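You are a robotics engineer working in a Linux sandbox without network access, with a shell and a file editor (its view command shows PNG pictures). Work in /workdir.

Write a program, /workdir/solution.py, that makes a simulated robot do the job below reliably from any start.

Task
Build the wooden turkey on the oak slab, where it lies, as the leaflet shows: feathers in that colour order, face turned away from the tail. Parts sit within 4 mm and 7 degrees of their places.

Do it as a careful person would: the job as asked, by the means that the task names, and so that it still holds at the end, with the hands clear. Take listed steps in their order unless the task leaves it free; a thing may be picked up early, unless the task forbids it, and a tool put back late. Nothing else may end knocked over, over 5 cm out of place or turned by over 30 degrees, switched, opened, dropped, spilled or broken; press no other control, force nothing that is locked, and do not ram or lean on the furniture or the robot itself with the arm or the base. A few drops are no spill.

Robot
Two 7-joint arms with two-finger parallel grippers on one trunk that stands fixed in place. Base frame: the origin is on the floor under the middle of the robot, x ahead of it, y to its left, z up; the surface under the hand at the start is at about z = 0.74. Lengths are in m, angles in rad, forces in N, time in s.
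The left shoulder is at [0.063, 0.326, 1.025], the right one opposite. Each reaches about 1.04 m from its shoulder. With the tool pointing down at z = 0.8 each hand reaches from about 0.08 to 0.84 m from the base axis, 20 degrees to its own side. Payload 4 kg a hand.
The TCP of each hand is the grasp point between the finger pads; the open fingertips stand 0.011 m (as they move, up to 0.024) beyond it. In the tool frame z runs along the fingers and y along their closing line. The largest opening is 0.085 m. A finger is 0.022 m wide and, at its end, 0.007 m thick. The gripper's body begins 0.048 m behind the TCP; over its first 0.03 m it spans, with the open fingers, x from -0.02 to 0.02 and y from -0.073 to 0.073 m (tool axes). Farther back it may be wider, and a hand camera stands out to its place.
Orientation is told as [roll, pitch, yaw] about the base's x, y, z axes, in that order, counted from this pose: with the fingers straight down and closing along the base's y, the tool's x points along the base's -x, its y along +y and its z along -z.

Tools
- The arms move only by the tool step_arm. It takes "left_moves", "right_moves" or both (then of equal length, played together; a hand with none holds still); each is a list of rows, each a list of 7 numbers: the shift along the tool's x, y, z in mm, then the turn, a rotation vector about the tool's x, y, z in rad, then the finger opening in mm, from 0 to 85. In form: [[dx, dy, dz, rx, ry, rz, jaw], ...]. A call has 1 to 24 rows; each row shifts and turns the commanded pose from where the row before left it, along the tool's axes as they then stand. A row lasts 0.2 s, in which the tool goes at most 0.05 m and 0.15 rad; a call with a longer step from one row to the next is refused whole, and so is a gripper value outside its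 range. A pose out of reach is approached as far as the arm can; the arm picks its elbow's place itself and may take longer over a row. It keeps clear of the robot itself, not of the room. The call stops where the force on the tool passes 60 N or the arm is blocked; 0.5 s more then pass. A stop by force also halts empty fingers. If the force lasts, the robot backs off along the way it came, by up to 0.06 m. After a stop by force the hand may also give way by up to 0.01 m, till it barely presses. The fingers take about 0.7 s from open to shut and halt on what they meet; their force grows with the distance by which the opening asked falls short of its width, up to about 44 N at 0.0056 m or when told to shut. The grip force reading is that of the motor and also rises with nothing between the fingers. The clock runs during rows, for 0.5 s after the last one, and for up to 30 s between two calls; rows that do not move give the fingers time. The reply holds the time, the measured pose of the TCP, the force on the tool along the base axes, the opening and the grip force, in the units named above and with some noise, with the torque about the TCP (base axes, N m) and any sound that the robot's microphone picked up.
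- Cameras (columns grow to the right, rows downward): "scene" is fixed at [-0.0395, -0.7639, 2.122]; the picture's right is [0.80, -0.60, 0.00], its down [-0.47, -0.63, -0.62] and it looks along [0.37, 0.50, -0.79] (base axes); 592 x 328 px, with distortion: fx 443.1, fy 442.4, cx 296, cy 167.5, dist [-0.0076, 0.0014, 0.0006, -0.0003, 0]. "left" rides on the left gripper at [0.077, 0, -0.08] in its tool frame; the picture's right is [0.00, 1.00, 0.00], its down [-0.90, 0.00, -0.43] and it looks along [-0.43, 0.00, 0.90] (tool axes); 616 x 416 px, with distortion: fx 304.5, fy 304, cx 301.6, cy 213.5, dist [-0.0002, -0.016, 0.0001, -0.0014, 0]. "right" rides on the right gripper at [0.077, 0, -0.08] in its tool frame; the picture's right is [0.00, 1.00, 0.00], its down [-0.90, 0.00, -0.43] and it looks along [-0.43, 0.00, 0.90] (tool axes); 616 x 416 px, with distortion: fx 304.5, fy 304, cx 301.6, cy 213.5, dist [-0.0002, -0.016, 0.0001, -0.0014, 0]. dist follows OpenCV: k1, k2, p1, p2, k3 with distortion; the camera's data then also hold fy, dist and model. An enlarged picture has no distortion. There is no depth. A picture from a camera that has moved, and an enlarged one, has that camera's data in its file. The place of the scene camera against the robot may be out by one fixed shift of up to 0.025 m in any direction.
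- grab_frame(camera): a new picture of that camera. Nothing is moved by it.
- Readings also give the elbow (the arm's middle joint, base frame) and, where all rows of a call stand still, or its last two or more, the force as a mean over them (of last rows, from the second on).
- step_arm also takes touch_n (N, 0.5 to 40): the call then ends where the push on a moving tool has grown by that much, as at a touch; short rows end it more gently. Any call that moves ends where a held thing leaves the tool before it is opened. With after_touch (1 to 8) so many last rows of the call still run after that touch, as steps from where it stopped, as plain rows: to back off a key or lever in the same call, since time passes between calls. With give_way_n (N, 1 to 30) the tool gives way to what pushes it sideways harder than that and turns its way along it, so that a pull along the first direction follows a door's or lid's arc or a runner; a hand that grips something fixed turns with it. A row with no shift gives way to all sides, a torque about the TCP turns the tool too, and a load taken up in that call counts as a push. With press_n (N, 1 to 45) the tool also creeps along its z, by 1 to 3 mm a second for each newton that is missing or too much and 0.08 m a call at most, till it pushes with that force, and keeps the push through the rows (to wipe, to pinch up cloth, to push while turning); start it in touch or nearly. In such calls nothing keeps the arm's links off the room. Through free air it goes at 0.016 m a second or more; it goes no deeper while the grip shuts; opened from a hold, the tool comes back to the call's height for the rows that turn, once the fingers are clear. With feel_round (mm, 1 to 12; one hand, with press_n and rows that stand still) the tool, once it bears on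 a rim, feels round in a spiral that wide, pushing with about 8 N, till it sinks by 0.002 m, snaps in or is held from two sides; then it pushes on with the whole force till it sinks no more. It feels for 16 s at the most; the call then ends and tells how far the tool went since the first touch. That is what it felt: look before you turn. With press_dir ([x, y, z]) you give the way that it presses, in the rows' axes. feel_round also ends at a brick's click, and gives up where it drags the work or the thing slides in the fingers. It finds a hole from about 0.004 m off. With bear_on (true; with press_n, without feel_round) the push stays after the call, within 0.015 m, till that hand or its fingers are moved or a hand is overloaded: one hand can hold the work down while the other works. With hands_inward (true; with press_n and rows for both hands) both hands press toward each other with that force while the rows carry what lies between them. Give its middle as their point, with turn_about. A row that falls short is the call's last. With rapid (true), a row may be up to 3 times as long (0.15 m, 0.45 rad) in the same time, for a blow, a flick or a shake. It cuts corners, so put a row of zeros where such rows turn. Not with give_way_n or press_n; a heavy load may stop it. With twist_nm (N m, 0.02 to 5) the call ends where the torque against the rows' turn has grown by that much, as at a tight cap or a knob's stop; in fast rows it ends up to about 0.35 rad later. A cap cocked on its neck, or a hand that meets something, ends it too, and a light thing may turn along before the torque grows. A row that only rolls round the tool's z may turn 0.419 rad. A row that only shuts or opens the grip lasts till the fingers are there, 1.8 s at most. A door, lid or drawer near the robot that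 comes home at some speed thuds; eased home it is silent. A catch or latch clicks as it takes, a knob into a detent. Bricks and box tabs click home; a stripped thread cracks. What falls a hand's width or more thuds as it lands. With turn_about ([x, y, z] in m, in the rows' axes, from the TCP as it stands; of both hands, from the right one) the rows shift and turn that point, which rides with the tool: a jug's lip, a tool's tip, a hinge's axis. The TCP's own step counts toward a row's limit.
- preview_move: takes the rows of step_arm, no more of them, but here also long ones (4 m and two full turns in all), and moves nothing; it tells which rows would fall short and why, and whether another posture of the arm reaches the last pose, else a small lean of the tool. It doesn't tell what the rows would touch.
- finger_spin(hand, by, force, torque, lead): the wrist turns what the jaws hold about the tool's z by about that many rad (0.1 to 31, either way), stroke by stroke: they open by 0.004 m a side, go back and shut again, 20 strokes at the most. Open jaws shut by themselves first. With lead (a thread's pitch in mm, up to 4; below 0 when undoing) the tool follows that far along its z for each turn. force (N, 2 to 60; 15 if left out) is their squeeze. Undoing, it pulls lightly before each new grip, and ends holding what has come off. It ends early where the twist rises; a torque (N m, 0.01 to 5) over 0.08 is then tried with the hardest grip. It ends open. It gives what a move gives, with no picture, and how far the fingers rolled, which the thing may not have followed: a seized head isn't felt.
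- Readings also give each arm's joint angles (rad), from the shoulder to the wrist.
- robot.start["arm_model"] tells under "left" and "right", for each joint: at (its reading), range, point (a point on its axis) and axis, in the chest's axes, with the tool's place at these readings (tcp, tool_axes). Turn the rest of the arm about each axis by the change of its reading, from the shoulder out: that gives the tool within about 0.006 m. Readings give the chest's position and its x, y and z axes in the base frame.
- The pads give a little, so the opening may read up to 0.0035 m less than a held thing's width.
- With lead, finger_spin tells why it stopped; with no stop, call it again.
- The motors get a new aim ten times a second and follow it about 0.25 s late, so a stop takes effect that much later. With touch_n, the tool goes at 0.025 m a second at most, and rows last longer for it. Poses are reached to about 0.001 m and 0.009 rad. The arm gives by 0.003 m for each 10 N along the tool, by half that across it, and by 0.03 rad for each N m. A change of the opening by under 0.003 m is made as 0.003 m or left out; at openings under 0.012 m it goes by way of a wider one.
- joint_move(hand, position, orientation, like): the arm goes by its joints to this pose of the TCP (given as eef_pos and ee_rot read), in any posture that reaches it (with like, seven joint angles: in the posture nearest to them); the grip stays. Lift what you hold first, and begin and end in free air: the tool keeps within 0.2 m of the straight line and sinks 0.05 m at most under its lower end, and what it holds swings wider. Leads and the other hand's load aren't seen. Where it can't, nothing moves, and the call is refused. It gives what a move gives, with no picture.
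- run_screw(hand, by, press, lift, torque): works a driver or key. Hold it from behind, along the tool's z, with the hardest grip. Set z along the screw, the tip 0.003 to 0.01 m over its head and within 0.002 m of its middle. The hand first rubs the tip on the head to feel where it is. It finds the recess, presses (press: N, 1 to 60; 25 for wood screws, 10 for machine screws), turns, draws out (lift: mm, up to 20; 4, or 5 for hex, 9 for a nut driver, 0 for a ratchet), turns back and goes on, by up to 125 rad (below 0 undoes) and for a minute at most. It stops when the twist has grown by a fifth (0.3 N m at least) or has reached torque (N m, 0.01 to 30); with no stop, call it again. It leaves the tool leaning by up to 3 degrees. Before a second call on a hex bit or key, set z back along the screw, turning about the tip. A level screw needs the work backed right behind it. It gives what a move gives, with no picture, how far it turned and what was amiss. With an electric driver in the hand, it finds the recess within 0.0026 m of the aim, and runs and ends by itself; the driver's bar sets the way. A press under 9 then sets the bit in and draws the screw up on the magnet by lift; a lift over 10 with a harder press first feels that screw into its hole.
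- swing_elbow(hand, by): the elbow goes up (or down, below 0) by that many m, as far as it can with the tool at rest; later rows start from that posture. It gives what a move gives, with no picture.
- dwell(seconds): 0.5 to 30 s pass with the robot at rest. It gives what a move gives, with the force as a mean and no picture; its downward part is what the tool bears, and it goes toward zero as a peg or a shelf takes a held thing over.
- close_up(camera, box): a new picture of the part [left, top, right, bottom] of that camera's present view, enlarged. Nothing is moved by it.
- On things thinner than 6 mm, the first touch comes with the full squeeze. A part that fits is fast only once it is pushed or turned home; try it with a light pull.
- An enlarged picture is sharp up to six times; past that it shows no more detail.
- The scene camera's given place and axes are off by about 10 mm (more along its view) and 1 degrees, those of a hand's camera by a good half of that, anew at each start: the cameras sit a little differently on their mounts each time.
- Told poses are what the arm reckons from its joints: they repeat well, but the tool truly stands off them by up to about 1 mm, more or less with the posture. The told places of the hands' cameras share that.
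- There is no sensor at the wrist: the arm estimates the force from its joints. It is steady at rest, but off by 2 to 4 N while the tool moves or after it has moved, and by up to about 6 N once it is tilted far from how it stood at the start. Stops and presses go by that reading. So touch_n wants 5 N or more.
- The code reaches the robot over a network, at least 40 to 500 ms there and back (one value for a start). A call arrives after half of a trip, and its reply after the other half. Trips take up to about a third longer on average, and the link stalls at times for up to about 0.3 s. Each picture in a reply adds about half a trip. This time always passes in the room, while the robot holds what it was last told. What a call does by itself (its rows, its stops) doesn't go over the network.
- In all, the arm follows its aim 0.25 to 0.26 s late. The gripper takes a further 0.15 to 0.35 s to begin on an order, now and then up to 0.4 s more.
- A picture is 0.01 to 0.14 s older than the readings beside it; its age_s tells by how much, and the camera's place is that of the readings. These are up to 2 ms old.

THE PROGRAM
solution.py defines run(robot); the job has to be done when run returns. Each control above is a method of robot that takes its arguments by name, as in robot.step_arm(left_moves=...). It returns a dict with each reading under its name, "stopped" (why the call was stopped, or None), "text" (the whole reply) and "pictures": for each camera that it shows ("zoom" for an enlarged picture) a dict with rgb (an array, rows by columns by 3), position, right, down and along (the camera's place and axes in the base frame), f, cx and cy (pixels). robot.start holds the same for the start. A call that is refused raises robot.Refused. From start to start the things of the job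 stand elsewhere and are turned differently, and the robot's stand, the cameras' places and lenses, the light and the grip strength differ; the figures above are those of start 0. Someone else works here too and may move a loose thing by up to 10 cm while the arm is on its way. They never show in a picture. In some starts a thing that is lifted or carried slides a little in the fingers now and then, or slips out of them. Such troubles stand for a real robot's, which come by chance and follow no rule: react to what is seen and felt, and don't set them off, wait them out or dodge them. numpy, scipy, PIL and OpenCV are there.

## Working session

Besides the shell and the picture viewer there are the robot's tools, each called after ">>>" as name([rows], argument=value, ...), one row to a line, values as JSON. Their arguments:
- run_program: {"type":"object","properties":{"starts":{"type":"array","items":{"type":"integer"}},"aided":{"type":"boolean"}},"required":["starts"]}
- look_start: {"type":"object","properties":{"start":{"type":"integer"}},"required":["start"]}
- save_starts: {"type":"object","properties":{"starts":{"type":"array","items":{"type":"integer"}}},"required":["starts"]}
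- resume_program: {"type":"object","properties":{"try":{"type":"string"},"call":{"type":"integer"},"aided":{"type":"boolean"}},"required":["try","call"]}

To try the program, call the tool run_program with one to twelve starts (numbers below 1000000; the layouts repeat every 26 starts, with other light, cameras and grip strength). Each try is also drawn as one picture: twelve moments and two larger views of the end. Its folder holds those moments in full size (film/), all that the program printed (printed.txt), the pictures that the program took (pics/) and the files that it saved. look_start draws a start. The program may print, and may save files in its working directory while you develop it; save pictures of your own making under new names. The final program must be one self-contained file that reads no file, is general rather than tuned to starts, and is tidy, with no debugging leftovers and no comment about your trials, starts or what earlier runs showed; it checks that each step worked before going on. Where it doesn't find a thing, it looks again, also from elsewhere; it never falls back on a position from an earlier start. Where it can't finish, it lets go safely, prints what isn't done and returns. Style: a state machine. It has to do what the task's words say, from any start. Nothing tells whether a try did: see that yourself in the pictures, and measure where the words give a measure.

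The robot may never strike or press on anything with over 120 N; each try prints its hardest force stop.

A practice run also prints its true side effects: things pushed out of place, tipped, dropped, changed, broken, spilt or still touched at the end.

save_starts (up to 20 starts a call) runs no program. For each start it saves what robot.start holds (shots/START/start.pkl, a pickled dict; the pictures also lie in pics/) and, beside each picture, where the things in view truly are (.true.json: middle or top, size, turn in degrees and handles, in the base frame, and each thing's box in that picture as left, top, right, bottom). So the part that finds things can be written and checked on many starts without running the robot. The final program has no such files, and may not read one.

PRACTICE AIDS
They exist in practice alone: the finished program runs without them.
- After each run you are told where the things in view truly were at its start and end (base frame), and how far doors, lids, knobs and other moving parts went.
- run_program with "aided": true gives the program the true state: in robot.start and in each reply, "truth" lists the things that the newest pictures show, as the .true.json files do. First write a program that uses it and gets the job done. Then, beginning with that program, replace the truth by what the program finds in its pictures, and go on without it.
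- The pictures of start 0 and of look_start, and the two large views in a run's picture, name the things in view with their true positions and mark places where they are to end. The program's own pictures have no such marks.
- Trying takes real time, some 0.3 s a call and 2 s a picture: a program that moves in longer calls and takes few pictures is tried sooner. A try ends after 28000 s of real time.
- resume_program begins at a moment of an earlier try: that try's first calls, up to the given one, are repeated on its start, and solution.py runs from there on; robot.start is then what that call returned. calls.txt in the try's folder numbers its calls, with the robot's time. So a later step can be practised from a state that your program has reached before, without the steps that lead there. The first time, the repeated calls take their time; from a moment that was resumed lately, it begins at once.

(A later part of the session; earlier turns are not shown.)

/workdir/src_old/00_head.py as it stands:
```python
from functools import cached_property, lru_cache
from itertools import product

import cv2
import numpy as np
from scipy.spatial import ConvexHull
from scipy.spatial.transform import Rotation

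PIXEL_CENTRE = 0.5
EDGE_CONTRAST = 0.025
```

```bash
cd /workdir && cat src/80_machine.py
```

```text
# ---------------------------------------------------------------- the job

MOST_TROUBLES = 12
SEEN = 0.5
SIDEWAYS_FORCE = 6.5
STRONG_LEAD, WEAK_LEAD = 3.0, 1.9
TRIAL_OFFSETS = np.array([(0, 0), (0, 0), (0.9, 0), (-0.9, 0), (0, 0.9), (0, -0.9)])
OVERVIEWS = [(70, -240), (-150, -200), (150, 0), (50, 250), (220, -300), (0, -480), (-150, 200), (220, 300), (0, 480)]


class State(Enum):
    SURVEY = auto()
    READ = auto()
    SORT = auto()
    CHOOSE = auto()
    LOCATE = auto()
    PICK = auto()
    DECIDE = auto()
    HAND_OVER = auto()
    CARRY = auto()
    AIM = auto()
    INSERT = auto()
    RELEASE = auto()
    INSPECT = auto()
    RECOVER = auto()
    PUT_DOWN = auto()
    CHECK_BOARD = auto()
    GIVE_UP = auto()
    DONE = auto()


def unlike(turns):
    """A preference for tool turns that, with the given ones, best reveal where the camera is mounted."""
    def prefer(tools, sights, share):
        every = np.concatenate([np.broadcast_to(turns, (len(tools),) + turns.shape), tools[:, None, :3, :3]], 1)
        off = every - every.mean(1, keepdims=True)
        spread_of_turns = np.einsum("nkij,nkil->njl", off, off) + 0.05 * np.eye(3)
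        return 6 * np.trace(np.linalg.inv(spread_of_turns), axis1=1, axis2=2) + 6 * (1 - share)
    return prefer


def across(eyes, target):
    """A preference for lines of sight that cross those from the given eyes."""
    earlier = [unit(target - eye) for eye in eyes]
    known = sum((np.eye(3) - np.outer(way, way) for way in earlier), 0.02 * np.eye(3))

    def prefer(tools, sights, share):
        total = known + share[:, None, None] * (np.eye(3) - sights[:, :, None] * sights[:, None, :])
        blur = np.sqrt(np.trace(np.linalg.inv(total), axis1=1, axis2=2))
        return (7 * blur if earlier else 0) + 12 * (1 - share)
    return prefer


def along(way, weight=18):
    """A preference for lines of sight near one direction."""
    return lambda tools, sights, share: weight * (1 - sights @ unit(way)) + 10 * (1 - share)


def square_to(sight, axis):
    """A preference for lines of sight at right angles both to another one and to an axis."""
    way = unit(np.cross(sight, axis))
    return lambda tools, sights, share: 30 * (1 - np.abs(sights @ way)) + 12 * (1 - share)


def patch(frame, x, y, z):
    """Nine points that span x by y mm at a height in a frame."""
    return apply(frame, grid((-x / 2, 0, x / 2), (-y / 2, 0, y / 2), [z]) * MM)


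def hold_doubt(arm, mm, degrees):
    """How a held part may have slid: mostly in the plane of the pads and round the closing line."""
    rocks = 1.5 + arm.grasp.cost
    return doubt((mm, 1.5, mm), (min(rocks, degrees), degrees, min(rocks, degrees)), inv(arm.hold))


class Builder:
    """The state machine. Each state is a method that returns the next state."""

    def __init__(self, robot):
        self.robot, self.world = robot, World(robot.start)
        self.rig = Rig(robot, self.world)
        self.part = self.way = None
        self.troubles, self.misses, self.inspections = Counter(), 0, 0
        self.failed = None

    def run(self):
        state = State.SURVEY
        while state is not State.DONE:
            try:
                state = getattr(self, state.name.lower())()
            except (Trouble, self.robot.Refused, ValueError, IndexError, cv2.error) as trouble:
                state = self.troubled(state, trouble)
        if not self.world.parts:
            print("not done: the whole turkey")
        for part in self.world.parts:
            if not part.seated:
                print(f"not done: the {part.name}")

    def troubled(self, state, trouble):
        """Notes what went wrong, so that the next try is made differently, and picks the next state."""
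        print(f"{state.name.lower()}: {trouble}")
        self.troubles[self.part] += 1
        self.world.shunned += [arm.camera[:3, 3] for arm in self.world.arms]
        if self.way:
            self.world.mishaps.append((self.part, getattr(self.way, "take", self.way).grasp))
        if state is State.GIVE_UP:
            return State.DONE
        if state is not State.RECOVER:
            self.failed = state
        return State.RECOVER if self.troubles[self.part] < MOST_TROUBLES + 3 else State.GIVE_UP

    @property
    def holder(self):
        return next((arm for arm in self.world.arms if arm.load), None)

    def nearer(self, point):
        """The arms that hold nothing, the nearer to a point first."""
        arms = [arm for arm in self.world.arms if not arm.load]
        return sorted(arms, key=lambda arm: np.linalg.norm(arm.chain.shoulder - point))

    def look_at(self, points, prefer, **options):
        """Brings a free hand's camera to where it sees the points, and returns that arm."""
        for arm in self.nearer(points.mean(0)):
            self.rig.keep_side(arm.other, points.mean(0), 0.25)
            if self.rig.take_viewpoint(arm, [points], prefer, **options):
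                return arm
        raise Trouble("no place to look from")

    def find_board(self, views):
        """The board's rough pose, from the views and a picture of the whole scene."""
        scene = self.robot.grab_frame(camera="scene")["pictures"]["scene"]
        arms = [thing for arm in self.world.arms for thing in arm.things()]
        where = bluest_place([*views, View(scene, Frame(camera_pose(scene)), Frame(np.eye(4)), arms)])
        if where is None:
            raise Trouble("the board is not in sight")
        return where

    @staticmethod
    def place_board(views, where):
        """The board's exact pose."""
        both = Thing(BOARD_AND_SLAB, where, doubt((15, 15, 2), (0.05, 0.05, 2)))
        refine(views, [both], blurs=(14, 10, 7, 5, 3.5, 2.5, 1.7, 1.2, 0.8, 0.5))
        if support(views, both, blur=0.8)[0] < 0.45:
            raise Trouble("the board is not where it seemed to be")
        return both.pose

    def survey(self):
        """Finds the board and, from several views of it, how the hands' cameras sit."""
        world, rig = self.world, self.rig
        for arm in world.arms:
            arm.mount.put(np.eye(4), doubt(5, 0.6))
        views = [rig.snap(arm) for arm in world.arms]
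        where = self.find_board(views)
        world.board, world.slab = Thing(BOARD, where), Thing(SLAB, where)
        world.leaflet = Thing(LEAFLET, where @ LEAFLET_PLACE)
        for arm in world.right, world.left:
            turns = [arm.pose[:3, :3]]
            for _ in range(3):
                rig.take_viewpoint(arm, [patch(where, 130, 170, 33)], unlike(np.array(turns)), lowest=40)
                turns.append(arm.pose[:3, :3])
                views.append(rig.snap(arm))
            if arm is world.right:
                rig.park(arm)
        world.board.pose = world.slab.pose = self.place_board(views, where)
        top = apply(world.board.pose, grid(np.arange(-95, 190, 15), np.arange(-370, 370, 15), [0.2]) * MM)
        for arm in world.arms:
            arm.mount.put(arm.mount.pose)
            tints = [view.tint(top, world.seen()) for view in views if view.mount is arm.mount]
            arm.blue = arm.blue + np.median([tint for tint in tints if tint is not None], axis=0)
        return State.READ

    def read(self):
        """Reads the order of the feathers' colours off the leaflet."""
        world, leaflet = self.world, self.world.leaflet
        face = leaflet.pose @ spin(EY, -90)
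        arm = self.look_at(patch(face, 200, 300, 15), along(-face[:3, 2]), ranges=(0.42, 0.5))
        view = self.rig.snap(arm)
        leaflet.put(world.board.pose @ LEAFLET_PLACE, doubt((20, 25, 5), (1, 2, 3), spin(EY, -30)))
        refine([view], [leaflet], blurs=(18, 13, 9, 6, 4, 2.5, 1.5, 1))
        if support([view], leaflet, blur=1)[0] < 0.5:
            raise Trouble("the leaflet is not clearly seen")
        view = self.rig.zoom(arm, apply(leaflet.pose, PRINTED_FEATHERS[3]), 90 * MM)
        refine([view], [leaflet], blurs=(4, 3, 2, 1, 0.6))
        dots = PRINTED_FEATHERS[:, None] + grid([0], range(-2, 3), range(-2, 3)) * MM
        trials = apply(leaflet.pose, dots + grid([0], range(-4, 5), range(-4, 5))[:, None, None] * MM)
        if not view.shows(trials.reshape(-1, 3), ()).all():
            raise Trouble("the leaflet's feathers are hidden")
        colours = view.colours_at(trials)
        tints = np.median(colours[colours[..., 2].mean((1, 2)).argmin()], axis=1)
        world.parts = parts_in_order(world.slab, name_feathers(tints))
        return State.SORT

    def sort(self):
        """Takes the racks' contents for granted until each is picked, and tells the feathers by colour."""
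        world, board = self.world, self.world.board.pose
        racked = [Thing(FEATHER.shape, board @ place) for place in FEATHER_RACK]
        arm = self.look_at(patch(board @ shift(5, 260), 120, 180, 80), along(board[:3, :3] @ (1, 0, -1.2)),
                           ranges=(0.3, 0.38), lowest=46)
        view = self.rig.snap(arm)
        tints = [view.tint(apply(feather.pose, FEATHER.shape.core), racked[:i] + racked[i + 1:])
                 for i, feather in enumerate(racked)]
        if any(tint is None for tint in tints):
            raise Trouble("a feather is hidden")
        places = [*zip(name_feathers(tints), FEATHER_RACK), ("tail", TAIL_RACK), *(("wing", r) for r in WING_RACK)]
        for colour, place in places:
            part = next(part for part in world.parts if part.colour == colour and not part.known)
            part.put(board @ place)
            part.known = True
        return State.CHOOSE

    def choose(self):
        self.way = None
        if not all(part.known for part in self.world.parts):
            return State.LOCATE
        self.part = next((part for part in self.world.parts if not part.seated), None)
        return State.PICK if self.part else State.INSPECT

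    def locate(self):
        """Searches the table for the parts whose places are not known, first where they were last."""
        world = self.world
        for part in world.parts:
            if not part.known and part.pose[:3, 3].any() and part.misfit()[0] < 25 * MM:
                self.examine(part, part.centre, [part.pose, part.goal])
        missing = [part for part in world.parts if not part.known]
        if not missing:
            return State.CHOOSE
        places = [world.ground(part.centre[None])[0] for part in missing if part.pose[:3, 3].any()]
        places += [apply(world.board.pose, np.array([x, y, 0]) * MM) for x, y in OVERVIEWS]
        leads, tried = [], []

        def follow_up(least, count):
            for score, part, centre in sorted(leads, key=lambda lead: -lead[0]):
                taken = [other.centre for other in missing if other.known] + [at for p, at in tried if p is part]
                fresh = not part.known and all(np.linalg.norm(centre - at) > 35 * MM for at in taken)
                if score > least and fresh and count:
                    tried.append((part, centre))
                    self.examine(part, centre)
                    count -= 1
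            return all(part.known for part in missing)

        for i, place in enumerate(places):
            arm = self.look_at(patch(pose(at=place), 160, 200, 45), along(-EZ), ranges=(0.34, 0.44), lowest=46)
            evidence = Evidence(self.rig.snap(arm), world.seen(), [world.stand()])
            for part, spot in product([part for part in missing if not part.known], evidence.spots(world)):
                scores, poses = search([evidence], part, part.kind.resting, spot, (0, 14))
                leads.append((scores[0], part, apply(poses[0], part.shape.centre)))
            if follow_up(STRONG_LEAD, len(missing) + 1) or (i % 3 == 2 and follow_up(WEAK_LEAD, 2)):
                return State.CHOOSE
        if follow_up(0, 6):
            return State.CHOOSE
        raise Trouble("not found: " + ", ".join(part.name for part in missing if not part.known))

    def examine(self, part, centre, hunches=()):
        """Looks closely at a place, from two or three sides, and notes the part if it is there."""
        world, views = self.world, []
        points = centre + 12 * MM * all_ways(20) + 6 * MM * EZ
        for _ in range(3):
            arm = self.look_at(points, across([view.camera[:3, 3] for view in views], centre), lowest=33)
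            views.append(self.rig.zoom(arm, centre, part.shape.radius + 35 * MM))
            if len(views) > 1:
                where, share = identify(views, world, part, world.ground(centre[None])[0], hunches)
                found = Part(part.name, part.kind, part.colour, part.host, np.eye(4))
                found.put(where)
                rivals = [other for other in world.parts if other.kind is part.kind and not other.known]
                if share < 0.5 or not fits_colour(views, found, world.seen(), rivals):
                    return
                if share > (0.76 if len(views) == 2 else 0.62):
                    part.put(where)
                    part.judge(True)
                    if not part.seated:
                        world.settle(part)
                    return

    def pick(self):
        """Takes the next part, after a last look at it from just behind the grasp."""
        world, rig, part = self.world, self.rig, self.part
        way = self.way = world.plan(part, world.picks(part))[0]
        arm, planned = way.arm, part.pose
        rig.make_room(way)
        rig.grip(arm, way.opening)
        rig.travel(arm, way.joints[0], way.path[0])
        views = self.look_from([arm], part.centre, part.shape.radius + 12 * MM)
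        upright, foot = planned[2, 2] > 0.99, shift(z=8)
        part.put(planned, doubt(2, 2.5, foot) if upright else doubt(2, 1.5, pose(at=part.shape.centre)))
        leans = [planned @ foot @ spin(EY, angle) @ inv(foot) for angle in (-3, 3) if upright]
        share = fit(views, [part], world.seen(), (1.5, 3), leans)[0]
        if share < (0.55 if fits_colour(views, part, world.seen(part)) else 0.8):
            part.known = False
            raise Trouble(f"the {part.name} is not where it was")
        if upright:
            part.pose = pose(at=(part.pose @ foot)[:3, 3]) @ plumb(part.pose) @ inv(foot)
        else:
            world.settle(part)
        self.take(way, part.pose @ inv(planned) @ way.path[1])
        stopped = rig.glide(arm, [lift_of(part) @ arm.aim], 0.25)
        if stopped:
            raise Trouble(f"the {part.name} does not come free: {stopped}")
        return State.DECIDE

    def take(self, way, tool):
        """Goes in to a grasp and shuts the hand on the part."""
        rig, arm, part = self.rig, way.arm, self.part
        rig.move(arm, [tool @ shift(z=-40)], 0.5)
        if rig.glide(arm, [tool @ shift(z=-6)], 0.12, touch_n=12):
            raise Trouble(f"the fingers met something on the way to the {part.name}")
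        rig.steer(arm, tool, 0.1)
        rig.grip(arm, 0)
        if not max(way.grasp.width - 6, 2.5) < arm.opening < way.grasp.width + 4:
            raise Trouble(f"the fingers shut to {arm.opening:.1f} mm on the {part.name}")
        arm.load, arm.grasp, arm.hold = part, way.grasp, inv(arm.pose) @ part.pose

    def see_hold(self, arm, views, *hosts):
        """Fits the held part and any host to the pictures; gives the shares of them that these bear out."""
        world, part = self.world, arm.load
        holds = squared(part, arm.hold, arm.opening)
        first = arm.hold if gap(arm.hold, holds[0])[1] < 3 * DEG and hosts else holds[0]
        part.put(arm.pose @ first, hold_doubt(arm, 3, 5) if len(views) > 1 else hold_doubt(arm, 2, 3))
        guesses = (guess for hold in holds[:2] for guess in slides(views, world, part, arm.pose, hold))
        shares = fit(views, [part, *hosts], world.seen(), guesses=guesses, odds=1.2)
        arm.hold = inv(arm.pose) @ part.pose if shares[0] > SEEN else first
        part.pose = arm.pose @ arm.hold
        return shares

    def look_from(self, arms, target, radius):
        """Enlarged pictures by the arms' cameras. The first is taken as true, since its arm is to move."""
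        views = [self.rig.zoom(arm, target, radius) for arm in arms]
        for view, trust in zip(views, (None, doubt(2, 0.15))):
            view.told.put(view.told.guess, trust)
        return views

    def decide(self):
        """Sees how the part sits in the hand, and chooses between seating it and handing it over."""
        arm, part = self.holder, self.part
        self.see_hold(arm, self.look_from([arm], part.centre, part.shape.radius + 12 * MM))
        grasp = Grasp(inv(arm.hold), arm.grasp.width, arm.grasp.cost)
        self.way = self.world.plan(part, [Way(arm, grasp, arm.pose[None], arm.joints[None], 0, 0)])[1]
        return State.HAND_OVER if isinstance(self.way, Meeting) else State.CARRY

    def hand_over(self):
        rig, part, give, take = self.rig, self.part, self.way.give, self.way.take
        giver, taker = give.arm, take.arm
        rig.make_room(give)
        rig.travel(giver, give.joints[0], give.path[0])
        rig.grip(taker, take.opening)
        rig.travel(taker, take.joints[0], take.path[0])
        if self.see_hold(giver, self.look_from((taker, giver), part.centre, part.shape.radius + 20 * MM))[0] < SEEN:
            raise Trouble(f"the {part.name} is not clearly seen in the hand")
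        tool = part.pose @ take.grasp.tool
        if gap(tool, take.path[1])[0] > 7 * MM or gap(tool, take.path[1])[1] > 7 * DEG:
            return State.DECIDE
        self.take(take, tool)
        giver.load = None
        rig.grip(giver, give.opening)
        rig.move(giver, [giver.aim @ shift(z=-STANDOFF)], 0.3)
        return State.DECIDE

    def carry(self):
        """Brings the part over its place, and the other hand's camera to where it sees the joint."""
        rig, way, part = self.rig, self.way, self.part
        arm = way.arm
        rig.make_room(way)
        rig.travel(arm, way.joints[2], way.path[2])
        self.misses = 0
        entry = part.goal @ shift(z=part.kind.travel)
        skin = part.shape.skin
        groups = [apply(entry, np.c_[ring(5, 7, 12), np.ones(13)] * MM), apply(part.pose, skin[skin[:, 2] < 12 * MM]),
                  apply(part.pose, skin)]
        prefer = square_to((entry - arm.camera)[:3, 3], entry[:3, 2])
        if not rig.take_viewpoint(arm.other, groups, prefer, keep_clear=way.swept()):
            raise Trouble(f"no place from which to watch the {part.name}")
        return State.AIM

    def see_joint(self, arm):
        """Fits the part and its host to both hands' pictures; gives the shares that these bear out."""
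        world, part, host = self.world, self.part, self.part.host
        middle = (part.centre + 2 * apply(part.goal, part.kind.travel * MM * EZ)) / 3
        views = self.look_from((arm, arm.other), middle, 70 * MM)
        if host is world.slab:
            host.put(host.pose, doubt(2, 0.1))
        else:
            host.put(host.pose if host.misfit()[0] < 3 * MM else host.goal, doubt(2, 1))
        if arm.load:
            shares = self.see_hold(arm, views, host)
        else:
            part.put(part.pose, doubt(2, 3))
            shares = fit(views, [part, host], world.seen())
        part.pose = part.kind.alike(part.pose, part.goal)
        if arm.load:
            arm.hold = inv(arm.pose) @ part.pose
        return shares

    def tool_for(self, height, aside=(0, 0)):
        """The holder's pose that has the part's tip so many mm before its hole."""
        return self.part.goal @ shift(*aside, self.part.kind.travel + height) @ inv(self.holder.hold)

    def tip_error(self):
        """The part's tip in mm from the mouth of its hole, in the hole's axes."""
        return (inv(self.part.goal) @ self.part.pose)[:3, 3] / MM - self.part.kind.travel * EZ

    def aim(self):
        """Lines the part up with its hole, in steps, looking anew at each."""
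        rig, arm, part = self.rig, self.holder, self.part
        for height in (9, 4, 4, 4):
            shares = self.see_joint(arm)
            if min(shares) < SEEN or shares[0] < 0.65 - 0.04 * self.troubles[part]:
                raise Trouble(f"the {part.name} and its place are not clearly seen")
            off, tilt = gap(self.tool_for(self.tip_error()[2]), arm.pose)
            if off > 12 * MM or tilt > 8 * DEG:
                rig.move(arm, [pose(at=part.goal[:3, 2] * max(APPROACH - self.tip_error()[2], 0) * MM) @ arm.aim])
                return State.DECIDE
            if self.tip_error()[2] < 6 and np.hypot(*self.tip_error()[:2]) < 1.5 and tilt < 1.5 * DEG:
                break
            rig.steer(arm, self.tool_for(max(height, self.tip_error()[2] - 4)), 0.3)
            rig.steer(arm, self.tool_for(height), 0.15)
        return State.INSERT

    def line_up(self, arm, aside):
        """Brings the tip just before its hole, in small steps since the joints stick and slip."""
        self.rig.steer(arm, self.tool_for(2.5, aside), 0.05)
        for allowed in np.linspace(0.35, 0.75, 10):
            off = self.tip_error() - (*aside, 1.6)
            if np.hypot(*off[:2]) < allowed and abs(off[2]) < 1.3:
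                return
            self.rig.glide(arm, [pose(at=-0.6 * MM * self.part.goal[:3, :3] @ off) @ arm.aim], 0.05)

    def push(self, arm, depth, speed, **options):
        """Moves the held part along the line of its hole, aiming its tip at a depth in mm."""
        way = -(self.tip_error()[2] + depth) * MM * self.part.goal[:3, 2]
        return self.rig.glide(arm, [pose(at=way) @ arm.aim], speed, **options)

    def insert(self):
        """Tries the hole with a short push; if the tip goes in, pushes the part home and looks."""
        arm, part = self.holder, self.part
        self.line_up(arm, TRIAL_OFFSETS[self.misses])
        free, axis, travel = arm.force, part.goal[:3, 2], part.kind.travel
        hardest = SIDEWAYS_FORCE / max(np.hypot(*axis[:2]), 0.4)
        self.push(arm, 4.5, 0.03)
        for _ in range(4 if self.tip_error()[2] < -2.2 else 0):
            self.push(arm, travel + 1.5, 0.06, touch_n=hardest)
            self.see_joint(arm)
            blocked = (arm.force - free) @ axis > hardest
            if self.tip_error()[2] + travel < (2.5 if blocked else 1.0) and part.misfit()[1] < 5 * DEG:
                return State.RELEASE
            if blocked:
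                break
        self.misses += 1
        self.rig.glide(arm, [pose(at=(6 - self.tip_error()[2]) * MM * axis) @ arm.pose], 0.1)
        if self.misses == len(TRIAL_OFFSETS):
            raise Trouble(f"the {part.name} does not go in")
        return State.AIM

    def release(self):
        """Lets go, backs off and checks that the part stays in its place."""
        rig, arm, part = self.rig, self.holder, self.part
        rig.glide(arm, [arm.pose], 0.05)
        arm.load = None
        rig.grip(arm, self.way.opening)
        rig.move(arm, [arm.aim @ shift(z=-STANDOFF)], 0.25)
        part.judge(self.see_joint(arm)[0] > SEEN)
        if not part.seated:
            raise Trouble(f"the {part.name} is not in its place")
        self.world.shunned.clear()
        return State.CHOOSE

    def inspect(self):
        """Looks the whole turkey over from two sides, and takes the hands away if all is well."""
        world, rig, views = self.world, self.rig, []
        self.part, self.inspections = None, self.inspections + 1
        middle = apply(world.slab.pose, np.array([0, 0, 0.12]))
        for side in (-1, 1):
            arm = self.look_at(middle + 0.05 * all_ways(20),
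                               along(world.slab.pose[:3, :3] @ (1, 0.7 * side, -0.9), 90), ranges=(0.32, 0.38))
            views.append(rig.zoom(arm, middle, 135 * MM))
        for thing in [world.slab, *world.parts]:
            thing.put(thing.pose, doubt(1, 0.1) if thing is world.slab else doubt(1.5, 1.5))
        shares = fit(views, [world.slab, *world.parts], world.seen(), (1.2, 2.5))[1:]
        for part, share in zip(world.parts, shares):
            part.judge(share > 0.3)
        loose = [part for part in world.parts if not part.seated]
        if loose and self.inspections < 3 and not any(part.seated and part.host in loose for part in world.parts):
            return State.CHOOSE
        for arm in world.arms:
            rig.park(arm)
        return State.DONE

    def recover(self):
        """Gets both hands clear of what they are near, and goes on from where that leaves things."""
        count = self.troubles[self.part]
        for arm in sorted(self.world.arms, key=lambda arm: arm.load is not None):
            self.back_off(arm)
        if self.holder:
            return State.PUT_DOWN if count >= MOST_TROUBLES or count % 5 == 0 else State.DECIDE
        if count >= MOST_TROUBLES:
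            return State.GIVE_UP
        if self.failed in (State.SURVEY, State.READ, State.SORT):
            for arm in self.world.arms:
                self.rig.park(arm)
            return self.failed
        return State.CHECK_BOARD

    def back_off(self, arm):
        """Draws a held part clear, or else lets go of it; draws an empty hand back."""
        world, rig, part = self.world, self.rig, arm.load
        arm.aim = arm.pose
        if part:
            if distance(apply(part.pose, part.shape.skin), world.things(part), FAR).min() > 8 * MM:
                return
            if not rig.glide(arm, [lift_of(part) @ arm.aim], 0.2, touch_n=25):
                return
            arm.load, part.known = None, False
        if arm.jaw == 0:
            rig.grip(arm, arm.opening + 10)
        near = world.things() + arm.other.things() + [part for part in world.parts if not part.known]
        if world.board and hand_room(arm.pose, arm.opening, near) < 12 * MM:
            rig.glide(arm, [arm.aim @ shift(z=-STANDOFF)], 0.25, touch_n=25)
            if self.part and not self.holder and not self.part.seated:
                self.part.known = False

    def put_down(self):
        """Lowers the held part onto a free spot and lets go of it."""
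        world, rig, arm, part = self.world, self.rig, self.holder, self.holder.load
        spots = world.ground(apply(world.board.pose, grid((-160, 140), range(-400, 401, 50), [0]) * MM))
        free = distance(spots + 35 * MM * EZ, [world.stand(), world.slab,
                                               *(p for p in world.parts if p.known and p is not part)], 0.12)
        tools = pose(TOOL_DOWN) @ ALL_ROUND[::3]
        lowest = np.minimum(apply(tools @ arm.hold, part.shape.corners)[..., 2].min(1), -25 * MM)
        tools = pose(at=spots[:, None] + np.outer(40 * MM - lowest, EZ)) @ tools
        joints, cost = arm.chain.follow(tools.reshape(-1, 1, 4, 4), arm.joints)
        cost = cost - 150 * np.repeat(free, tools.shape[1])
        rig.park(arm.other)
        for i in np.argsort(cost)[:6]:
            if np.isfinite(cost[i]) and world.route(arm, joints[i, 0], tools.reshape(-1, 4, 4)[i]):
                rig.travel(arm, joints[i, 0], tools.reshape(-1, 4, 4)[i])
                break
        self.let_go(arm)
        return State.RECOVER

    def let_go(self, arm):
        """Lowers a hand until it or its load touches something, and opens it there."""
        part, arm.load = arm.load, None
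        part.known = False
        drop = arm.pose[2, 3] - self.world.ground(arm.pose[None, :3, 3])[0, 2] - 25 * MM
        self.rig.glide(arm, [pose(at=-drop * EZ) @ arm.aim], 0.1, touch_n=6)
        part.pose = arm.pose @ arm.hold
        self.rig.grip(arm, arm.opening + 25)
        self.rig.glide(arm, [arm.aim @ shift(z=-STANDOFF)], 0.25, touch_n=25)

    def check_board(self):
        """Sees whether the board or the slab has been moved, and moves what stands on them along."""
        world, rig = self.world, self.rig
        board, slab = world.board.pose, world.slab.pose
        arm = self.look_at(patch(slab @ shift(-30), 110, 200, 33), along(-EZ), ranges=(0.36, 0.44), lowest=46)
        views = [rig.snap(arm)]
        views[0].told.put(views[0].told.guess)
        for thing in world.board, world.slab:
            thing.put(thing.pose, doubt((10, 10, 0.3), (0.05, 0.05, 2)))
        if min(fit(views, [world.board, world.slab], world.seen(), (1.5, 4, 10))) < 0.5:
            world.board.put(board)
            world.slab.put(slab)
            world.board.pose = world.slab.pose = self.place_board(views, self.find_board(views))
        for part in world.parts:
            if part.seated:
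                part.pose = world.slab.pose @ inv(slab) @ part.pose
            elif BOARD.solids[0].heights(apply(inv(board), part.centre) * (1, 1, 0)).max() < MM:
                part.pose = world.board.pose @ inv(board) @ part.pose
        return State.CHOOSE

    def give_up(self):
        if self.holder:
            self.let_go(self.holder)
        for arm in self.world.arms:
            self.rig.park(arm)
        return State.DONE


def run(robot):
    Builder(robot).run()
```

```bash
cd /workdir && cat src/00_head.py src/10_geom.py src/20_kit.py
```

```text
"""Builds the wooden turkey on its oak slab with two arms.

Every part has a model of convex solids whose edges are fitted to the pictures. A planner chooses
arm and grasp, and passes a part from hand to hand where one grasp cannot both lift and seat it.
At each joint the free hand's camera watches while the tenon is lined up with its hole.
"""
from collections import Counter
from dataclasses import dataclass
from enum import Enum, auto
from functools import cached_property, lru_cache
from itertools import chain, product

import cv2
import numpy as np
from scipy.linalg import block_diag
from scipy.optimize import linear_sum_assignment
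from scipy.sparse.csgraph import dijkstra
from scipy.spatial import ConvexHull
from scipy.spatial.transform import Rotation

# ---------------------------------------------------------------- geometry

MM = 1e-3
DEG = np.pi / 180
EX, EY, EZ = np.eye(3)


def pose(turn=np.eye(3), at=(0, 0, 0)):
    """One pose or a stack of them, as 4 x 4 matrices."""
    out = np.zeros(np.broadcast_shapes(np.shape(turn)[:-2], np.shape(at)[:-1]) + (4, 4))
    out[..., :3, :3], out[..., :3, 3], out[..., 3, 3] = turn, at, 1
    return out


def shift(x=0.0, y=0.0, z=0.0):
    """A pure shift, given in mm."""
    return pose(at=(x * MM, y * MM, z * MM))


def spin(axis, degrees):
    return pose(Rotation.from_rotvec(np.multiply.outer(degrees, axis) * DEG).as_matrix())


def inv(t):
    turn = t[..., :3, :3].swapaxes(-1, -2)
    return pose(turn, -(turn @ t[..., :3, 3:])[..., 0])


def apply(t, points):
    origin = t[..., :3, 3]
    return points @ t[..., :3, :3].swapaxes(-1, -2) + (origin if t.ndim == 2 else origin[..., None, :])


def exp6(step):
    return pose(cv2.Rodrigues(np.array(step[3:], float))[0], step[:3])


def log6(t):
    return np.r_[t[:3, 3], Rotation.from_matrix(t[:3, :3]).as_rotvec()]


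def gap(a, b):
    """Distance (m) and angle (rad) between two poses."""
    step = log6(inv(a) @ b)
    return np.linalg.norm(step[:3]), np.linalg.norm(step[3:])


def between(a, b, share):
    return a @ exp6(share * log6(inv(a) @ b))


def unit(v):
    return v / np.maximum(np.linalg.norm(v, axis=-1, keepdims=True), 1e-12)


def facing(way):
    """Poses at the origin whose z axes point along way."""
    z = unit(np.asarray(way, float))
    x = unit(np.cross(np.where(np.abs(z[..., 1:2]) < 0.9, EY, EX), z))
    return pose(np.stack([x, np.cross(z, x), z], -1))


def plumb(t):
    """The turn nearest to that of a pose whose z axis points straight up."""
    return spin(EZ, np.arctan2(t[1, 0] - t[0, 1], t[0, 0] + t[1, 1]) / DEG)


def spread(a, b, spacing):
    count = max(1, round(np.linalg.norm(b - a) / spacing))
    return a + np.outer((np.arange(count) + 0.5) / count, b - a)


def thin_out(rows, count):
    return rows[::max(1, len(rows) // count)]


def all_ways(count):
    """Directions spread evenly over the sphere."""
    z, angle = 1 - (2 * np.arange(count) + 1) / count, np.arange(count) * np.pi * (3 - np.sqrt(5))
    return np.c_[np.sqrt(1 - z * z) * np.cos(angle), np.sqrt(1 - z * z) * np.sin(angle), z]


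def grid(*axes):
    return np.stack(np.meshgrid(*axes, indexing="ij"), -1).reshape(-1, len(axes))


SIGHTS = all_ways(300)


class Solid:
    """The convex hull of some points given in mm."""

    def __init__(self, points):
        self.hull = ConvexHull(np.asarray(points, float) * MM)
        self.corners = self.hull.points[self.hull.vertices]
        self.low, self.high = self.corners.min(0), self.corners.max(0)
        bounds = np.c_[np.r_[-np.eye(3), np.eye(3)], np.r_[self.low, -self.high]]
        self.planes = np.unique(np.vstack([self.hull.equations, bounds]).round(6), axis=0)
        self.centre = (self.low + self.high) / 2
        self.radius = np.linalg.norm(self.corners - self.centre, axis=1).max()

    def edges(self):
        hull, normals = self.hull, self.hull.equations[:, :3]
        for i, (triangle, others) in enumerate(zip(hull.simplices, hull.neighbors)):
            for k, j in enumerate(others):
                if j > i and normals[i] @ normals[j] < 1 - 1e-6:
                    a, b = hull.points[np.delete(triangle, k)]
                    yield a, b, normals[i], normals[j]

    def heights(self, points):
        """How far the points lie outside each face."""
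        return points @ self.planes[:, :3].T + self.planes[:, 3]

    def crosses(self, starts, ends):
        """Which of the straight lines pass through the solid, more than grazing it."""
        first, last = self.heights(starts) + 0.15 * MM, self.heights(ends) + 0.15 * MM
        share = first / np.where(first == last, 1e-12, first - last)
        enter, leave = np.where(first > 0, share, 0).max(1), np.where(last > 0, share, 1).min(1)
        return (enter < leave) & ~((first > 0) & (last > 0)).any(1)

    def skin(self, spacing):
        """Points all over the surface."""
        points = [self.corners] + [spread(a, b, spacing) for a, b, first, second in self.edges()
                                   if first @ second < 0.75]
        for a, b, c in self.hull.points[self.hull.simplices]:
            n = int(max(np.linalg.norm(b - a), np.linalg.norm(c - a), np.linalg.norm(c - b)) / spacing) + 1
            i, j = np.nonzero(np.add.outer(np.arange(n + 1), np.arange(n + 1)) <= n)
            points.append(a + np.outer(i / n, b - a) + np.outer(j / n, c - a))
        points = np.vstack(points)
        return points[np.unique(np.round((points - self.centre) / spacing), axis=0, return_index=True)[1]]


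class Shape:
    """Convex solids and lines drawn on them (mouths of holes, painted marks)."""

    def __init__(self, solids, marks=(), spacing=1.5):
        self.solids, self.marks, self.spacing = solids, marks, spacing * MM
        self.corners = np.vstack([s.corners for s in solids])
        self.low, self.high = self.corners.min(0), self.corners.max(0)
        self.centre = (self.low + self.high) / 2
        self.radius = np.linalg.norm(self.corners - self.centre, axis=1).max()

    @cached_property
    def samples(self):
        """Rows of: point on an edge, its direction, the normals of its two faces, and if it is sharp."""
        rows = []

        def add(a, b, first, second, sharp, others=()):
            points = spread(a, b, self.spacing)
            for other in others:
                points = points[other.heights(points).max(1) > 0.05 * MM]
            rest = np.r_[unit(b - a), first, second, sharp]
            rows.append(np.hstack([points, np.tile(rest, (len(points), 1))]))

        for solid in self.solids:
            others = [s for s in self.solids if s is not solid]
            for a, b, first, second in solid.edges():
                add(a, b, first, second, first @ second < 0.75, others)
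        for line, normal in self.marks:
            line = np.asarray(line, float) * MM
            for a, b in zip(line[:-1], line[1:]):
                add(a, b, normal, normal, True)
        return np.vstack(rows)

    def outline(self, eye):
        """The rows of samples that lie on edges seen from an eye."""
        rows = self.samples
        to_eye = unit(eye - rows[:, :3])
        first, second = (rows[:, 6:9] * to_eye).sum(1), (rows[:, 9:12] * to_eye).sum(1)
        shown = (first * second < 0) | ((rows[:, 12] > 0) & (np.minimum(first, second) > 0.08))
        rows = rows[shown & (np.abs((rows[:, 3:6] * to_eye).sum(1)) < 0.95)]
        return rows[~self.hides(np.broadcast_to(eye, (len(rows), 3)), rows[:, :3])]

    @cached_property
    def sketches(self):
        """A sparse outline as seen from each of the SIGHTS."""
        return [self.outline(self.centre + 0.3 * way)[::3] for way in SIGHTS]

    @cached_property
    def rests(self):
        """The directions that point up when the shape lies at rest on a plane."""
        weight = np.average([s.corners.mean(0) for s in self.solids], 0, [s.hull.volume for s in self.solids])
        planes = ConvexHull(self.corners).equations
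        heights = -(planes[:, :3] @ weight + planes[:, 3])
        feet = weight + heights[:, None] * planes[:, :3]
        stable = (feet @ planes[:, :3].T + planes[:, 3]).max(1) < 0.01 * MM
        return -planes[stable, :3][np.argsort(heights[stable])]

    @cached_property
    def skin(self):
        return np.vstack([s.skin(np.clip(s.radius / 5, 5 * MM, 14 * MM)) for s in self.solids])

    @cached_property
    def fine_skin(self):
        return np.vstack([s.skin(max(2 * MM, self.radius / 22)) for s in self.solids])

    @cached_property
    def core(self):
        """Points well inside the shape's outline from any side."""
        return np.vstack([s.centre + 0.6 * (s.skin(5 * MM) - s.centre) for s in self.solids])

    def distance(self, points, limit):
        """A lower bound of each point's distance from the shape, cut off at limit."""
        out = np.full(len(points), limit)
        close = within(points, self, limit)
        for solid in self.solids if len(close) else ():
            near = close[within(points[close], solid, limit)]
            out[near] = np.minimum(out[near], solid.heights(points[near]).max(1))
        return out

    def hides(self, eyes, points):
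        """Which of the points cannot be seen from their eyes; all in the shape's axes."""
        out = np.zeros(len(points), bool)
        ways = unit(points - eyes)
        close = np.nonzero(passes(eyes, ways, self))[0]
        for solid in self.solids if len(close) else ():
            near = close[~out[close] & passes(eyes[close], ways[close], solid)]
            if len(near):
                out[near] = solid.crosses(eyes[near], points[near])
        return out


def within(points, body, margin):
    """The indices of the points that lie in a body's widened bounding box."""
    near = np.nonzero((points[:, 2] > body.low[2] - margin) & (points[:, 2] < body.high[2] + margin))[0]
    flat = points[near, :2]
    return near[((flat > body.low[:2] - margin) & (flat < body.high[:2] + margin)).all(1)]


def passes(starts, ways, body):
    """Which of the lines meet a body's bounding sphere."""
    to = body.centre - starts
    return (to * to).sum(1) - (to * ways).sum(1) ** 2 < body.radius ** 2


def box(x, y, z):
    """Each side is a range, or a size about zero."""
    return Solid(list(product(*(s if np.ndim(s) else (-s / 2, s / 2) for s in (x, y, z)))))


def prism(thickness, outline):
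    """An outline of (y, z) points drawn out along x."""
    faces = thickness if np.ndim(thickness) else (-thickness / 2, thickness / 2)
    return Solid([(x, y, z) for x in faces for y, z in outline])


def plate(thickness, outline):
    """A prism whose outline is given for y >= 0 and mirrored."""
    return prism(thickness, [(side * y, z) for y, z in outline for side in (-1, 1)])


def ring(a, b=None, count=24):
    angles = np.linspace(0, 2 * np.pi, count + 1)
    return np.c_[a * np.cos(angles), (b or a) * np.sin(angles)]


def turned(profile, at=(0, 0), count=24):
    """A profile of (radius, z) points turned about the z axis."""
    return Solid([(at[0] + x, at[1] + y, z) for r, z in profile for x, y in ring(r, count=count)])


def arc(radius, height, end, count):
    angles = np.linspace(0, end * DEG, count + 1)
    return list(zip(radius * np.sin(angles), height + radius * np.cos(angles)))


def mouth(frame, x, y):
    """The mark of a hole x by y mm that opens along the z axis of frame."""
    corners = np.array([(-x, -y, 0), (x, -y, 0), (x, y, 0), (-x, y, 0), (-x, -y, 0)]) / 2
    return apply(frame, corners * MM) / MM, frame[:3, 2]


def on_faces(thickness, line):
    """The marks of a line of (y, z) points painted on both faces of a plate."""
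    return [([(side * thickness / 2, y, z) for y, z in line], side * EX) for side in (-1, 1)]


def doubt(mm, degrees, about=np.eye(4)):
    """The covariance of a pose, from standard deviations along and round the axes of about."""
    turn = about[:3, :3]
    carry = np.block([[turn, np.cross(about[:3, 3], turn.T).T], [np.zeros((3, 3)), turn]])
    carry = carry * np.r_[np.broadcast_to(mm, 3) * MM, np.broadcast_to(degrees, 3) * DEG]
    return carry @ carry.T


class Frame:
    """A pose that is estimated from pictures; without a covariance it is taken as exact."""

    def __init__(self, where, covariance=None):
        self.put(where, covariance)

    def put(self, where, covariance=None):
        self.pose, self.guess, self.covariance = where, where, covariance


class Thing(Frame):
    def __init__(self, shape, where, covariance=None):
        super().__init__(where, covariance)
        self.shape = shape

    @property
    def centre(self):
        return apply(self.pose, self.shape.centre)


def distance(points, things, limit):
    """How far each point is from the nearest of the things, up to limit."""
    flat = points.reshape(-1, 3)
    out = np.full(len(flat), limit)
    low, high = flat.min(0) - limit, flat.max(0) + limit
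    for thing in things:
        corners = apply(thing.pose, thing.shape.corners)
        if (corners.min(0) < high).all() and (corners.max(0) > low).all():
            out = np.minimum(out, thing.shape.distance(apply(inv(thing.pose), flat), limit))
    return out.reshape(points.shape[:-1])


def hidden(eyes, points, things):
    """Which of the points the things hide from the eyes."""
    eyes, points = np.broadcast_arrays(eyes, points)
    out = np.zeros(points.shape[:-1], bool)
    for thing in things:
        back, left = inv(thing.pose), ~out
        out[left] = thing.shape.hides(apply(back, eyes[left]), apply(back, points[left]))
    return out


# ---------------------------------------------------------------- the gripper and the kit
# Sizes are in mm. A part's origin is the tip of its tenon (or the mouth of its hole), with z
# along its length and x across its thickness. The board's origin lies under the slab's middle.

WIDEST = 85


def fingertip(opening):
    """How far the fingertips stand beyond the TCP."""
    return np.sqrt(57.15 ** 2 - (opening / 2 - 4.9) ** 2) - 32


class Hand:
    """The gripper's shape at one opening, and points on it with the room that each should keep."""

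    def __init__(self, opening):
        half, tip = opening / 2, fingertip(opening)
        out, back = np.interp(opening, (5, 36, 85), (64, 68, 71)), np.interp(opening, (5, 36, 85), (65, 73, 90))
        pad = [(half, tip), (half + 6.5, tip), (half + 6.5, tip - 37.5), (half, tip - 37.5)]
        backing = [(half + 6, tip - 6), (half + 11, tip - 6), (half + 13, tip - 12), (half + 13, tip - 40),
                   (half + 6, tip - 40)]
        knuckle = [(half + 2, tip - 38), (half + 13, tip - 37), (half + 28, tip - 43), (half + 33, tip - 52),
                   (half + 2, tip - 52)]
        outer = [(half + 14, tip - 44), (half + 26, tip - 46), (out - 2, 8 - back), (out, -back - 6), (30, -104),
                 (20, -90)]
        inner = np.vstack([ring(6.5, count=8) + joint for joint in ((12.7, -76.5), (half + 7.8, tip - 44.5))])

        def pair(width, outline):
            return [prism(width, [(side * y, z) for y, z in outline]) for side in (-1, 1)]

        front = pair(22, pad) + pair(16, backing)
        middle = pair(28, knuckle) + pair(29, outer) + pair(39, inner) + [plate(40, [(22, -48), (43, -80), (38, -100)])]
        rear = [turned([(38, -90), (38, -170), (46, -180), (46, -355)], count=12), box((-56, -30), 34, (-122, -83)),
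                box((62, 101), 28, (-117, -80)), box((35, 82), 92, (-174, -128)), box((35, 82), 20, (-135, -105))]
        self.jaws, self.shape = Shape(front + middle), Shape(front + middle + rear)
        skins = [Shape(solids).skin for solids in (front, middle, rear)]
        self.front, self.rear = np.vstack(skins[:2]), skins[2]
        self.margins = np.repeat([0, 1.5 * MM], [len(skin) for skin in skins[:2]])


@lru_cache(maxsize=None)
def hand_at(opening):
    return Hand(opening)


def hand(opening):
    return hand_at(min(int(round(opening)), WIDEST))


@dataclass(eq=False)
class Grasp:
    tool: np.ndarray
    width: float
    cost: float


def grasps_round(closing, point, width, depths, cost=0.0, lean=0, angles=range(-165, 181, 15)):
    """Grasps from all round a closing line through point, the fingertips going depths beyond it."""
    above = pose(np.column_stack([np.cross(EZ, closing), closing, -EZ]))
    last = shift(z=-16) @ spin(EX, lean) @ shift(z=16 - fingertip(width))
    return [Grasp(shift(*point) @ spin(closing, angle) @ above @ shift(z=depth) @ last,
                  width, cost + abs(angle) / 90 + 2 * i)
            for angle in angles for i, depth in enumerate(depths)]


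def on_rim(turn):
    """A grasp just over the middle of the body's disc, which is wider than the hand opens; turn is round its axis."""
    about = shift(z=53) @ spin(EX, turn) @ shift(z=-53)
    return Grasp(about @ grasps_round(EY, (-7, 0, 61), 84, (0,), angles=[0])[0].tool, 84, 2 + abs(turn) / 45)


FLIP = spin(EZ, [0, 180])
ALL_ROUND = spin(EZ, np.arange(0, 360, 15))


@dataclass(eq=False)
class Kind:
    """What is known of one sort of part.

    travel is how deep it goes into its host, and turns are the turns that leave it the same.
    """
    shape: Shape
    travel: float
    turns: np.ndarray
    all_grasps: list

    @cached_property
    def grasps(self):
        """The grasps in which only the pads touch the part."""
        part = [Thing(self.shape, np.eye(4))]
        return [g for g in self.all_grasps
                if distance(apply(g.tool, hand(g.width + 4).front), part, 5 * MM).min() > 0.1 * MM]

    def alike(self, where, to):
        """Of the poses that leave a part just as it is at where, the one that is turned most like to."""
        turn = (inv(where) @ to)[:3, :3]
        step = 360 / len(self.turns) if len(self.turns) < 3 else 0.01
        angle = np.arctan2(turn[1, 0] - turn[0, 1], turn[0, 0] + turn[1, 1]) / DEG
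        return where @ spin(EZ, step * np.round(angle / step))

    def lying(self, ups):
        """The distinct turns of the part in which one of the given directions in it points up."""
        kept = np.zeros((0, 3))
        for up in ups:
            if not (kept @ (self.turns[:, :3, :3] @ up).T > np.cos(13 * DEG)).any():
                kept = np.vstack([kept, up])
        return (spin(EZ, np.arange(0, 360, 12))[:, None] @ inv(facing(kept))).reshape(-1, 4, 4)

    @cached_property
    def resting(self):
        return self.lying([EZ, *self.shape.rests])

    @cached_property
    def leaning(self):
        return self.lying(all_ways(110))


def slot(centre, radius, degrees, length):
    """The frame of the mouth of a slot in the rim of a disc."""
    return shift(z=centre) @ spin(EX, -degrees) @ shift(z=np.sqrt(radius ** 2 - length ** 2 / 4))


def vein(start, end):
    return on_faces(6, [(-0.8, start), (-0.8, end), (0.8, end), (0.8, start)])


TAIL_MORTISE, BODY_MORTISE, SLAB_PEG = shift(40, 0, 32), shift(-22, 0, 32), shift(-28, -74, 46)
FEATHER_SLOTS = [slot(56.7, 60, 20 * i, 10.8) for i in range(-3, 4)]
WING_SLOTS = [slot(53, 43, side * 65, 10.8) for side in (-1, 1)]
HEAD_SLOT, HEAD_PEG = slot(53, 43, 0, 16.8), shift(z=85.6)

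TAIL = Kind(
    Shape([plate(20, arc(60, 56.7, 90, 18) + [(45, 17)]), box(14, 60, (0, 17))],
          [mouth(s, 6.8, 10.8) for s in FEATHER_SLOTS]),
    17, FLIP,
    [g for lean in (0, -2, 2, -4, 4) for g in grasps_round(EX, (0, 0, 56.7), 20, (-28,), 2 * abs(lean), lean)]
    + grasps_round(EY, (0, 0, 3), 60, (8,), 4))
FEATHER = Kind(
    Shape([plate(6, [(5, 36), (10.3, 50), (13.9, 60), (16.1, 68), (17.5, 75), (18, 82), (17.5, 89), (15.4, 96),
                     (12.1, 102), (8.3, 107), (0, 112)]), box(6, 10, (0, 36))], vein(29, 100)),
    19, FLIP,
    grasps_round(EX, (0, 0, 82), 6, (16, 4)) + grasps_round(EX, (0, 0, 48), 6, (10,), 1.5)
    + grasps_round(EX, (0, 0, 95), 6, (8,), 4) + grasps_round(EY, (0, 0, 82), 36, (12, 1.5), 3)
    + grasps_round(EY, (0, 0, 16), 10, (1.5,), 4))
WING = Kind(
    Shape([plate(6, [(5, 22), (10.5, 27), (14.2, 32), (16.7, 38), (17.8, 44), (17.8, 50), (16.8, 56), (14.9, 62),
                     (12.3, 68), (8.8, 74), (4.2, 79), (0, 82)]), box(6, 10, (0, 22))], vein(29, 69)),
    18.5, FLIP,
    grasps_round(EX, (0, 0, 52), 6, (14, 3)) + grasps_round(EX, (0, 0, 66), 6, (6,), 5)
    + grasps_round(EX, (0, 0, 24), 6, (9,), 1.5) + grasps_round(EY, (0, 0, 47), 36, (12, 1.5), 3)
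    + grasps_round(EY, (0, 0, 9), 10, (1.5,), 4))
BODY = Kind(
    Shape([plate(36, arc(43, 53, 146.85, 24)), box(20, 26, (0, 17))],
          [mouth(HEAD_SLOT, 6.8, 16.8)] + [mouth(s, 6.8, 10.8) for s in WING_SLOTS]
          + on_faces(36, ring(23.7) + (0, 46.2))),
    17, FLIP,
    grasps_round(EX, (0, 0, 53), 36, (-4, -18)) + grasps_round(EY, (0, 0, 4), 26, (9,), 3)
    + [on_rim(turn) for turn in range(-45, 46, 15)])
HEAD = Kind(
    Shape([plate(16, arc(20.6, 55.4, 150, 15)[3:]), plate(16, [(9, 20), (10.4, 37.6), (10.4, 40)]), box(6, 16, (0, 20)),
           turned([(4, 73.3), (4, 84.6), (3, 85.6)], count=16),
           Solid([(-8, -6, 55.2), (-8, 6, 55.2), (-8, 0, 46.5), (-21.5, 0, 49)]),
           turned([(1.5, 28), (4.1, 33), (1.3, 49)], (-10.9, -5.4), 10)],
          [([(-8, y + side * 8, z + 61.4) for y, z in ring(5, count=12)], -EX) for side in (-1, 1)]),
    18.5, FLIP[:1],
    [Grasp(turn @ g.tool, g.width, g.cost) for turn in FLIP for g in
     grasps_round(EX, (0, 0, 65), 16, (8,)) + grasps_round(EY, (0, 0, 55.4), 41, (11, 5), 1.5)
     + grasps_round(EY, (0, 0, 22), 20, (8, 2), 3)
     + grasps_round(EX, (0, 0, 8), 6, (7,), 3)])
HAT = Kind(
    Shape([turned([(21, 0), (21, 3.8)], count=32), turned([(14.3, 3.8), (12.4, 27.5)], count=32)]),
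    12, ALL_ROUND, grasps_round(EY, (0, 0, 18), 28, (10, 6)))
PUMPKIN = Kind(
    Shape([turned([(12.6, 0), (17.7, 5), (19.7, 15), (16.8, 25), (14.8, 28)]),
           turned([(3.4, 28), (3, 40)], count=12)]),
    13.4, ALL_ROUND, grasps_round(EY, (0, 0, 16), 40, (10, 5)))

# The blocks on the board: middle and size. Parts stand in them at the given places.
BLOCKS = [(-50, -310, 28, 50, 16), (-50, -190, 50, 70, 18), (55, -267.5, 28, 115, 16), (160, -260, 40, 120, 18),
          (-55, 230, 28, 160, 16), (65, 260, 28, 220, 16)]
TAIL_RACK = shift(160, -260, 1)
WING_RACK = [shift(55, -300), shift(55, -235)]
FEATHER_RACK = [shift(-55, y) for y in (170, 230, 290)] + [shift(65, y) for y in (170, 230, 290, 350)]
BOARD = Shape([box((-105, 195), 760, (-8, 0))]
              + [box((x - a / 2, x + a / 2), (y - b / 2, y + b / 2), (0, h)) for x, y, a, b, h in BLOCKS],
              [mouth(shift(-50, -310, 16), 6.8, 16.8), mouth(shift(-50, -190, 18), 20.8, 26.8)], 4)
STOPPERS = Shape([turned([(12, 0), (12, 16)], at, 8) for at in product((-63, 63), (-84, 84))])
SLAB = Shape([Solid([(x, y, z) for x, y in ring(85, 115, 48) for z in (0, 32)]),
              turned([(4, 32), (4, 45), (3, 46)], SLAB_PEG[:2, 3] / MM, 16)],
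             [mouth(TAIL_MORTISE, 14.8, 60.8), mouth(BODY_MORTISE, 20.8, 26.8)], 2)
BOARD_AND_SLAB = Shape(BOARD.solids + SLAB.solids, BOARD.marks + SLAB.marks, 4)
LEAFLET = Shape([box((0, 0.5), 427, 304)],
                [([(0, -203, z), (0, 203, z)], -EX) for z in (120, 31.5, -56.5, -144)]
                + [([(0, y, 120), (0, y, -56.5 if abs(y) == 101.5 else -144)], -EX)
                   for y in (-203, -101.5, 0, 101.5, 203)], 6)
PRINTED_FEATHERS = np.array([(0, -79.4, 70.4), (0, -72.3, 79.7), (0, -62.9, 86.3), (0, -51.9, 89.6), (0, -41.5, 88.5),
                             (0, -32.7, 84.7), (0, -24.4, 76.4)]) * MM
LEAFLET_PLACE = shift(310, -10, 124) @ spin(EY, 30)
LEAFLET_STAND = Shape([Solid([(x, y, z) for y in (-216, 216) for x, z in ((-3, -153), (-3, 155), (140, -70))])])
ROOM = Shape([box((-1000, 600), 3000, (-300, -8)), box((430, 800), 3000, (-8, 1200)),
              box((230, 430), 3000, (500, 1200)), box((-1000, 430), (775, 1200), (-8, 1200))])
CLUTTER = Shape([box((-400, 430), sides, (-8, 95)) for sides in ((-1500, -460), (460, 1500))])
LOW_SPACE = Shape([box(2400, 3000, (-600, 120))])
TRUNK = Shape([box((-300, 80), 240, (700, 1900))])
TABLE_TOP, BOARD_THICKNESS = 0.74, 8 * MM

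# Colours as (log red/green, log green/blue, log brightness), less those of the blue board.
COLOURS = {"red": (1.12, 0.34, -0.49), "orange": (0.79, 0.92, -0.3), "yellow": (0.43, 1.27, -0.05),
           "green": (-0.05, 0.82, -0.48), "tail": (0.56, 0.71, -0.12), "body": (0.54, 0.45, -0.22),
           "wing": (0.62, 0.58, -0.61), "head": (0.52, 0.66, 0.05), "hat": (0.23, 0.14, -1.13),
           "pumpkin": (0.8, 1.1, 0.06)}
FEATHER_COLOURS = ("red", "red", "orange", "orange", "yellow", "yellow", "green")
TABLE_COLOUR, PAPER_COLOUR = (0.36, 0.46, 0.32), (0.22, 0.27, 0.3)
```

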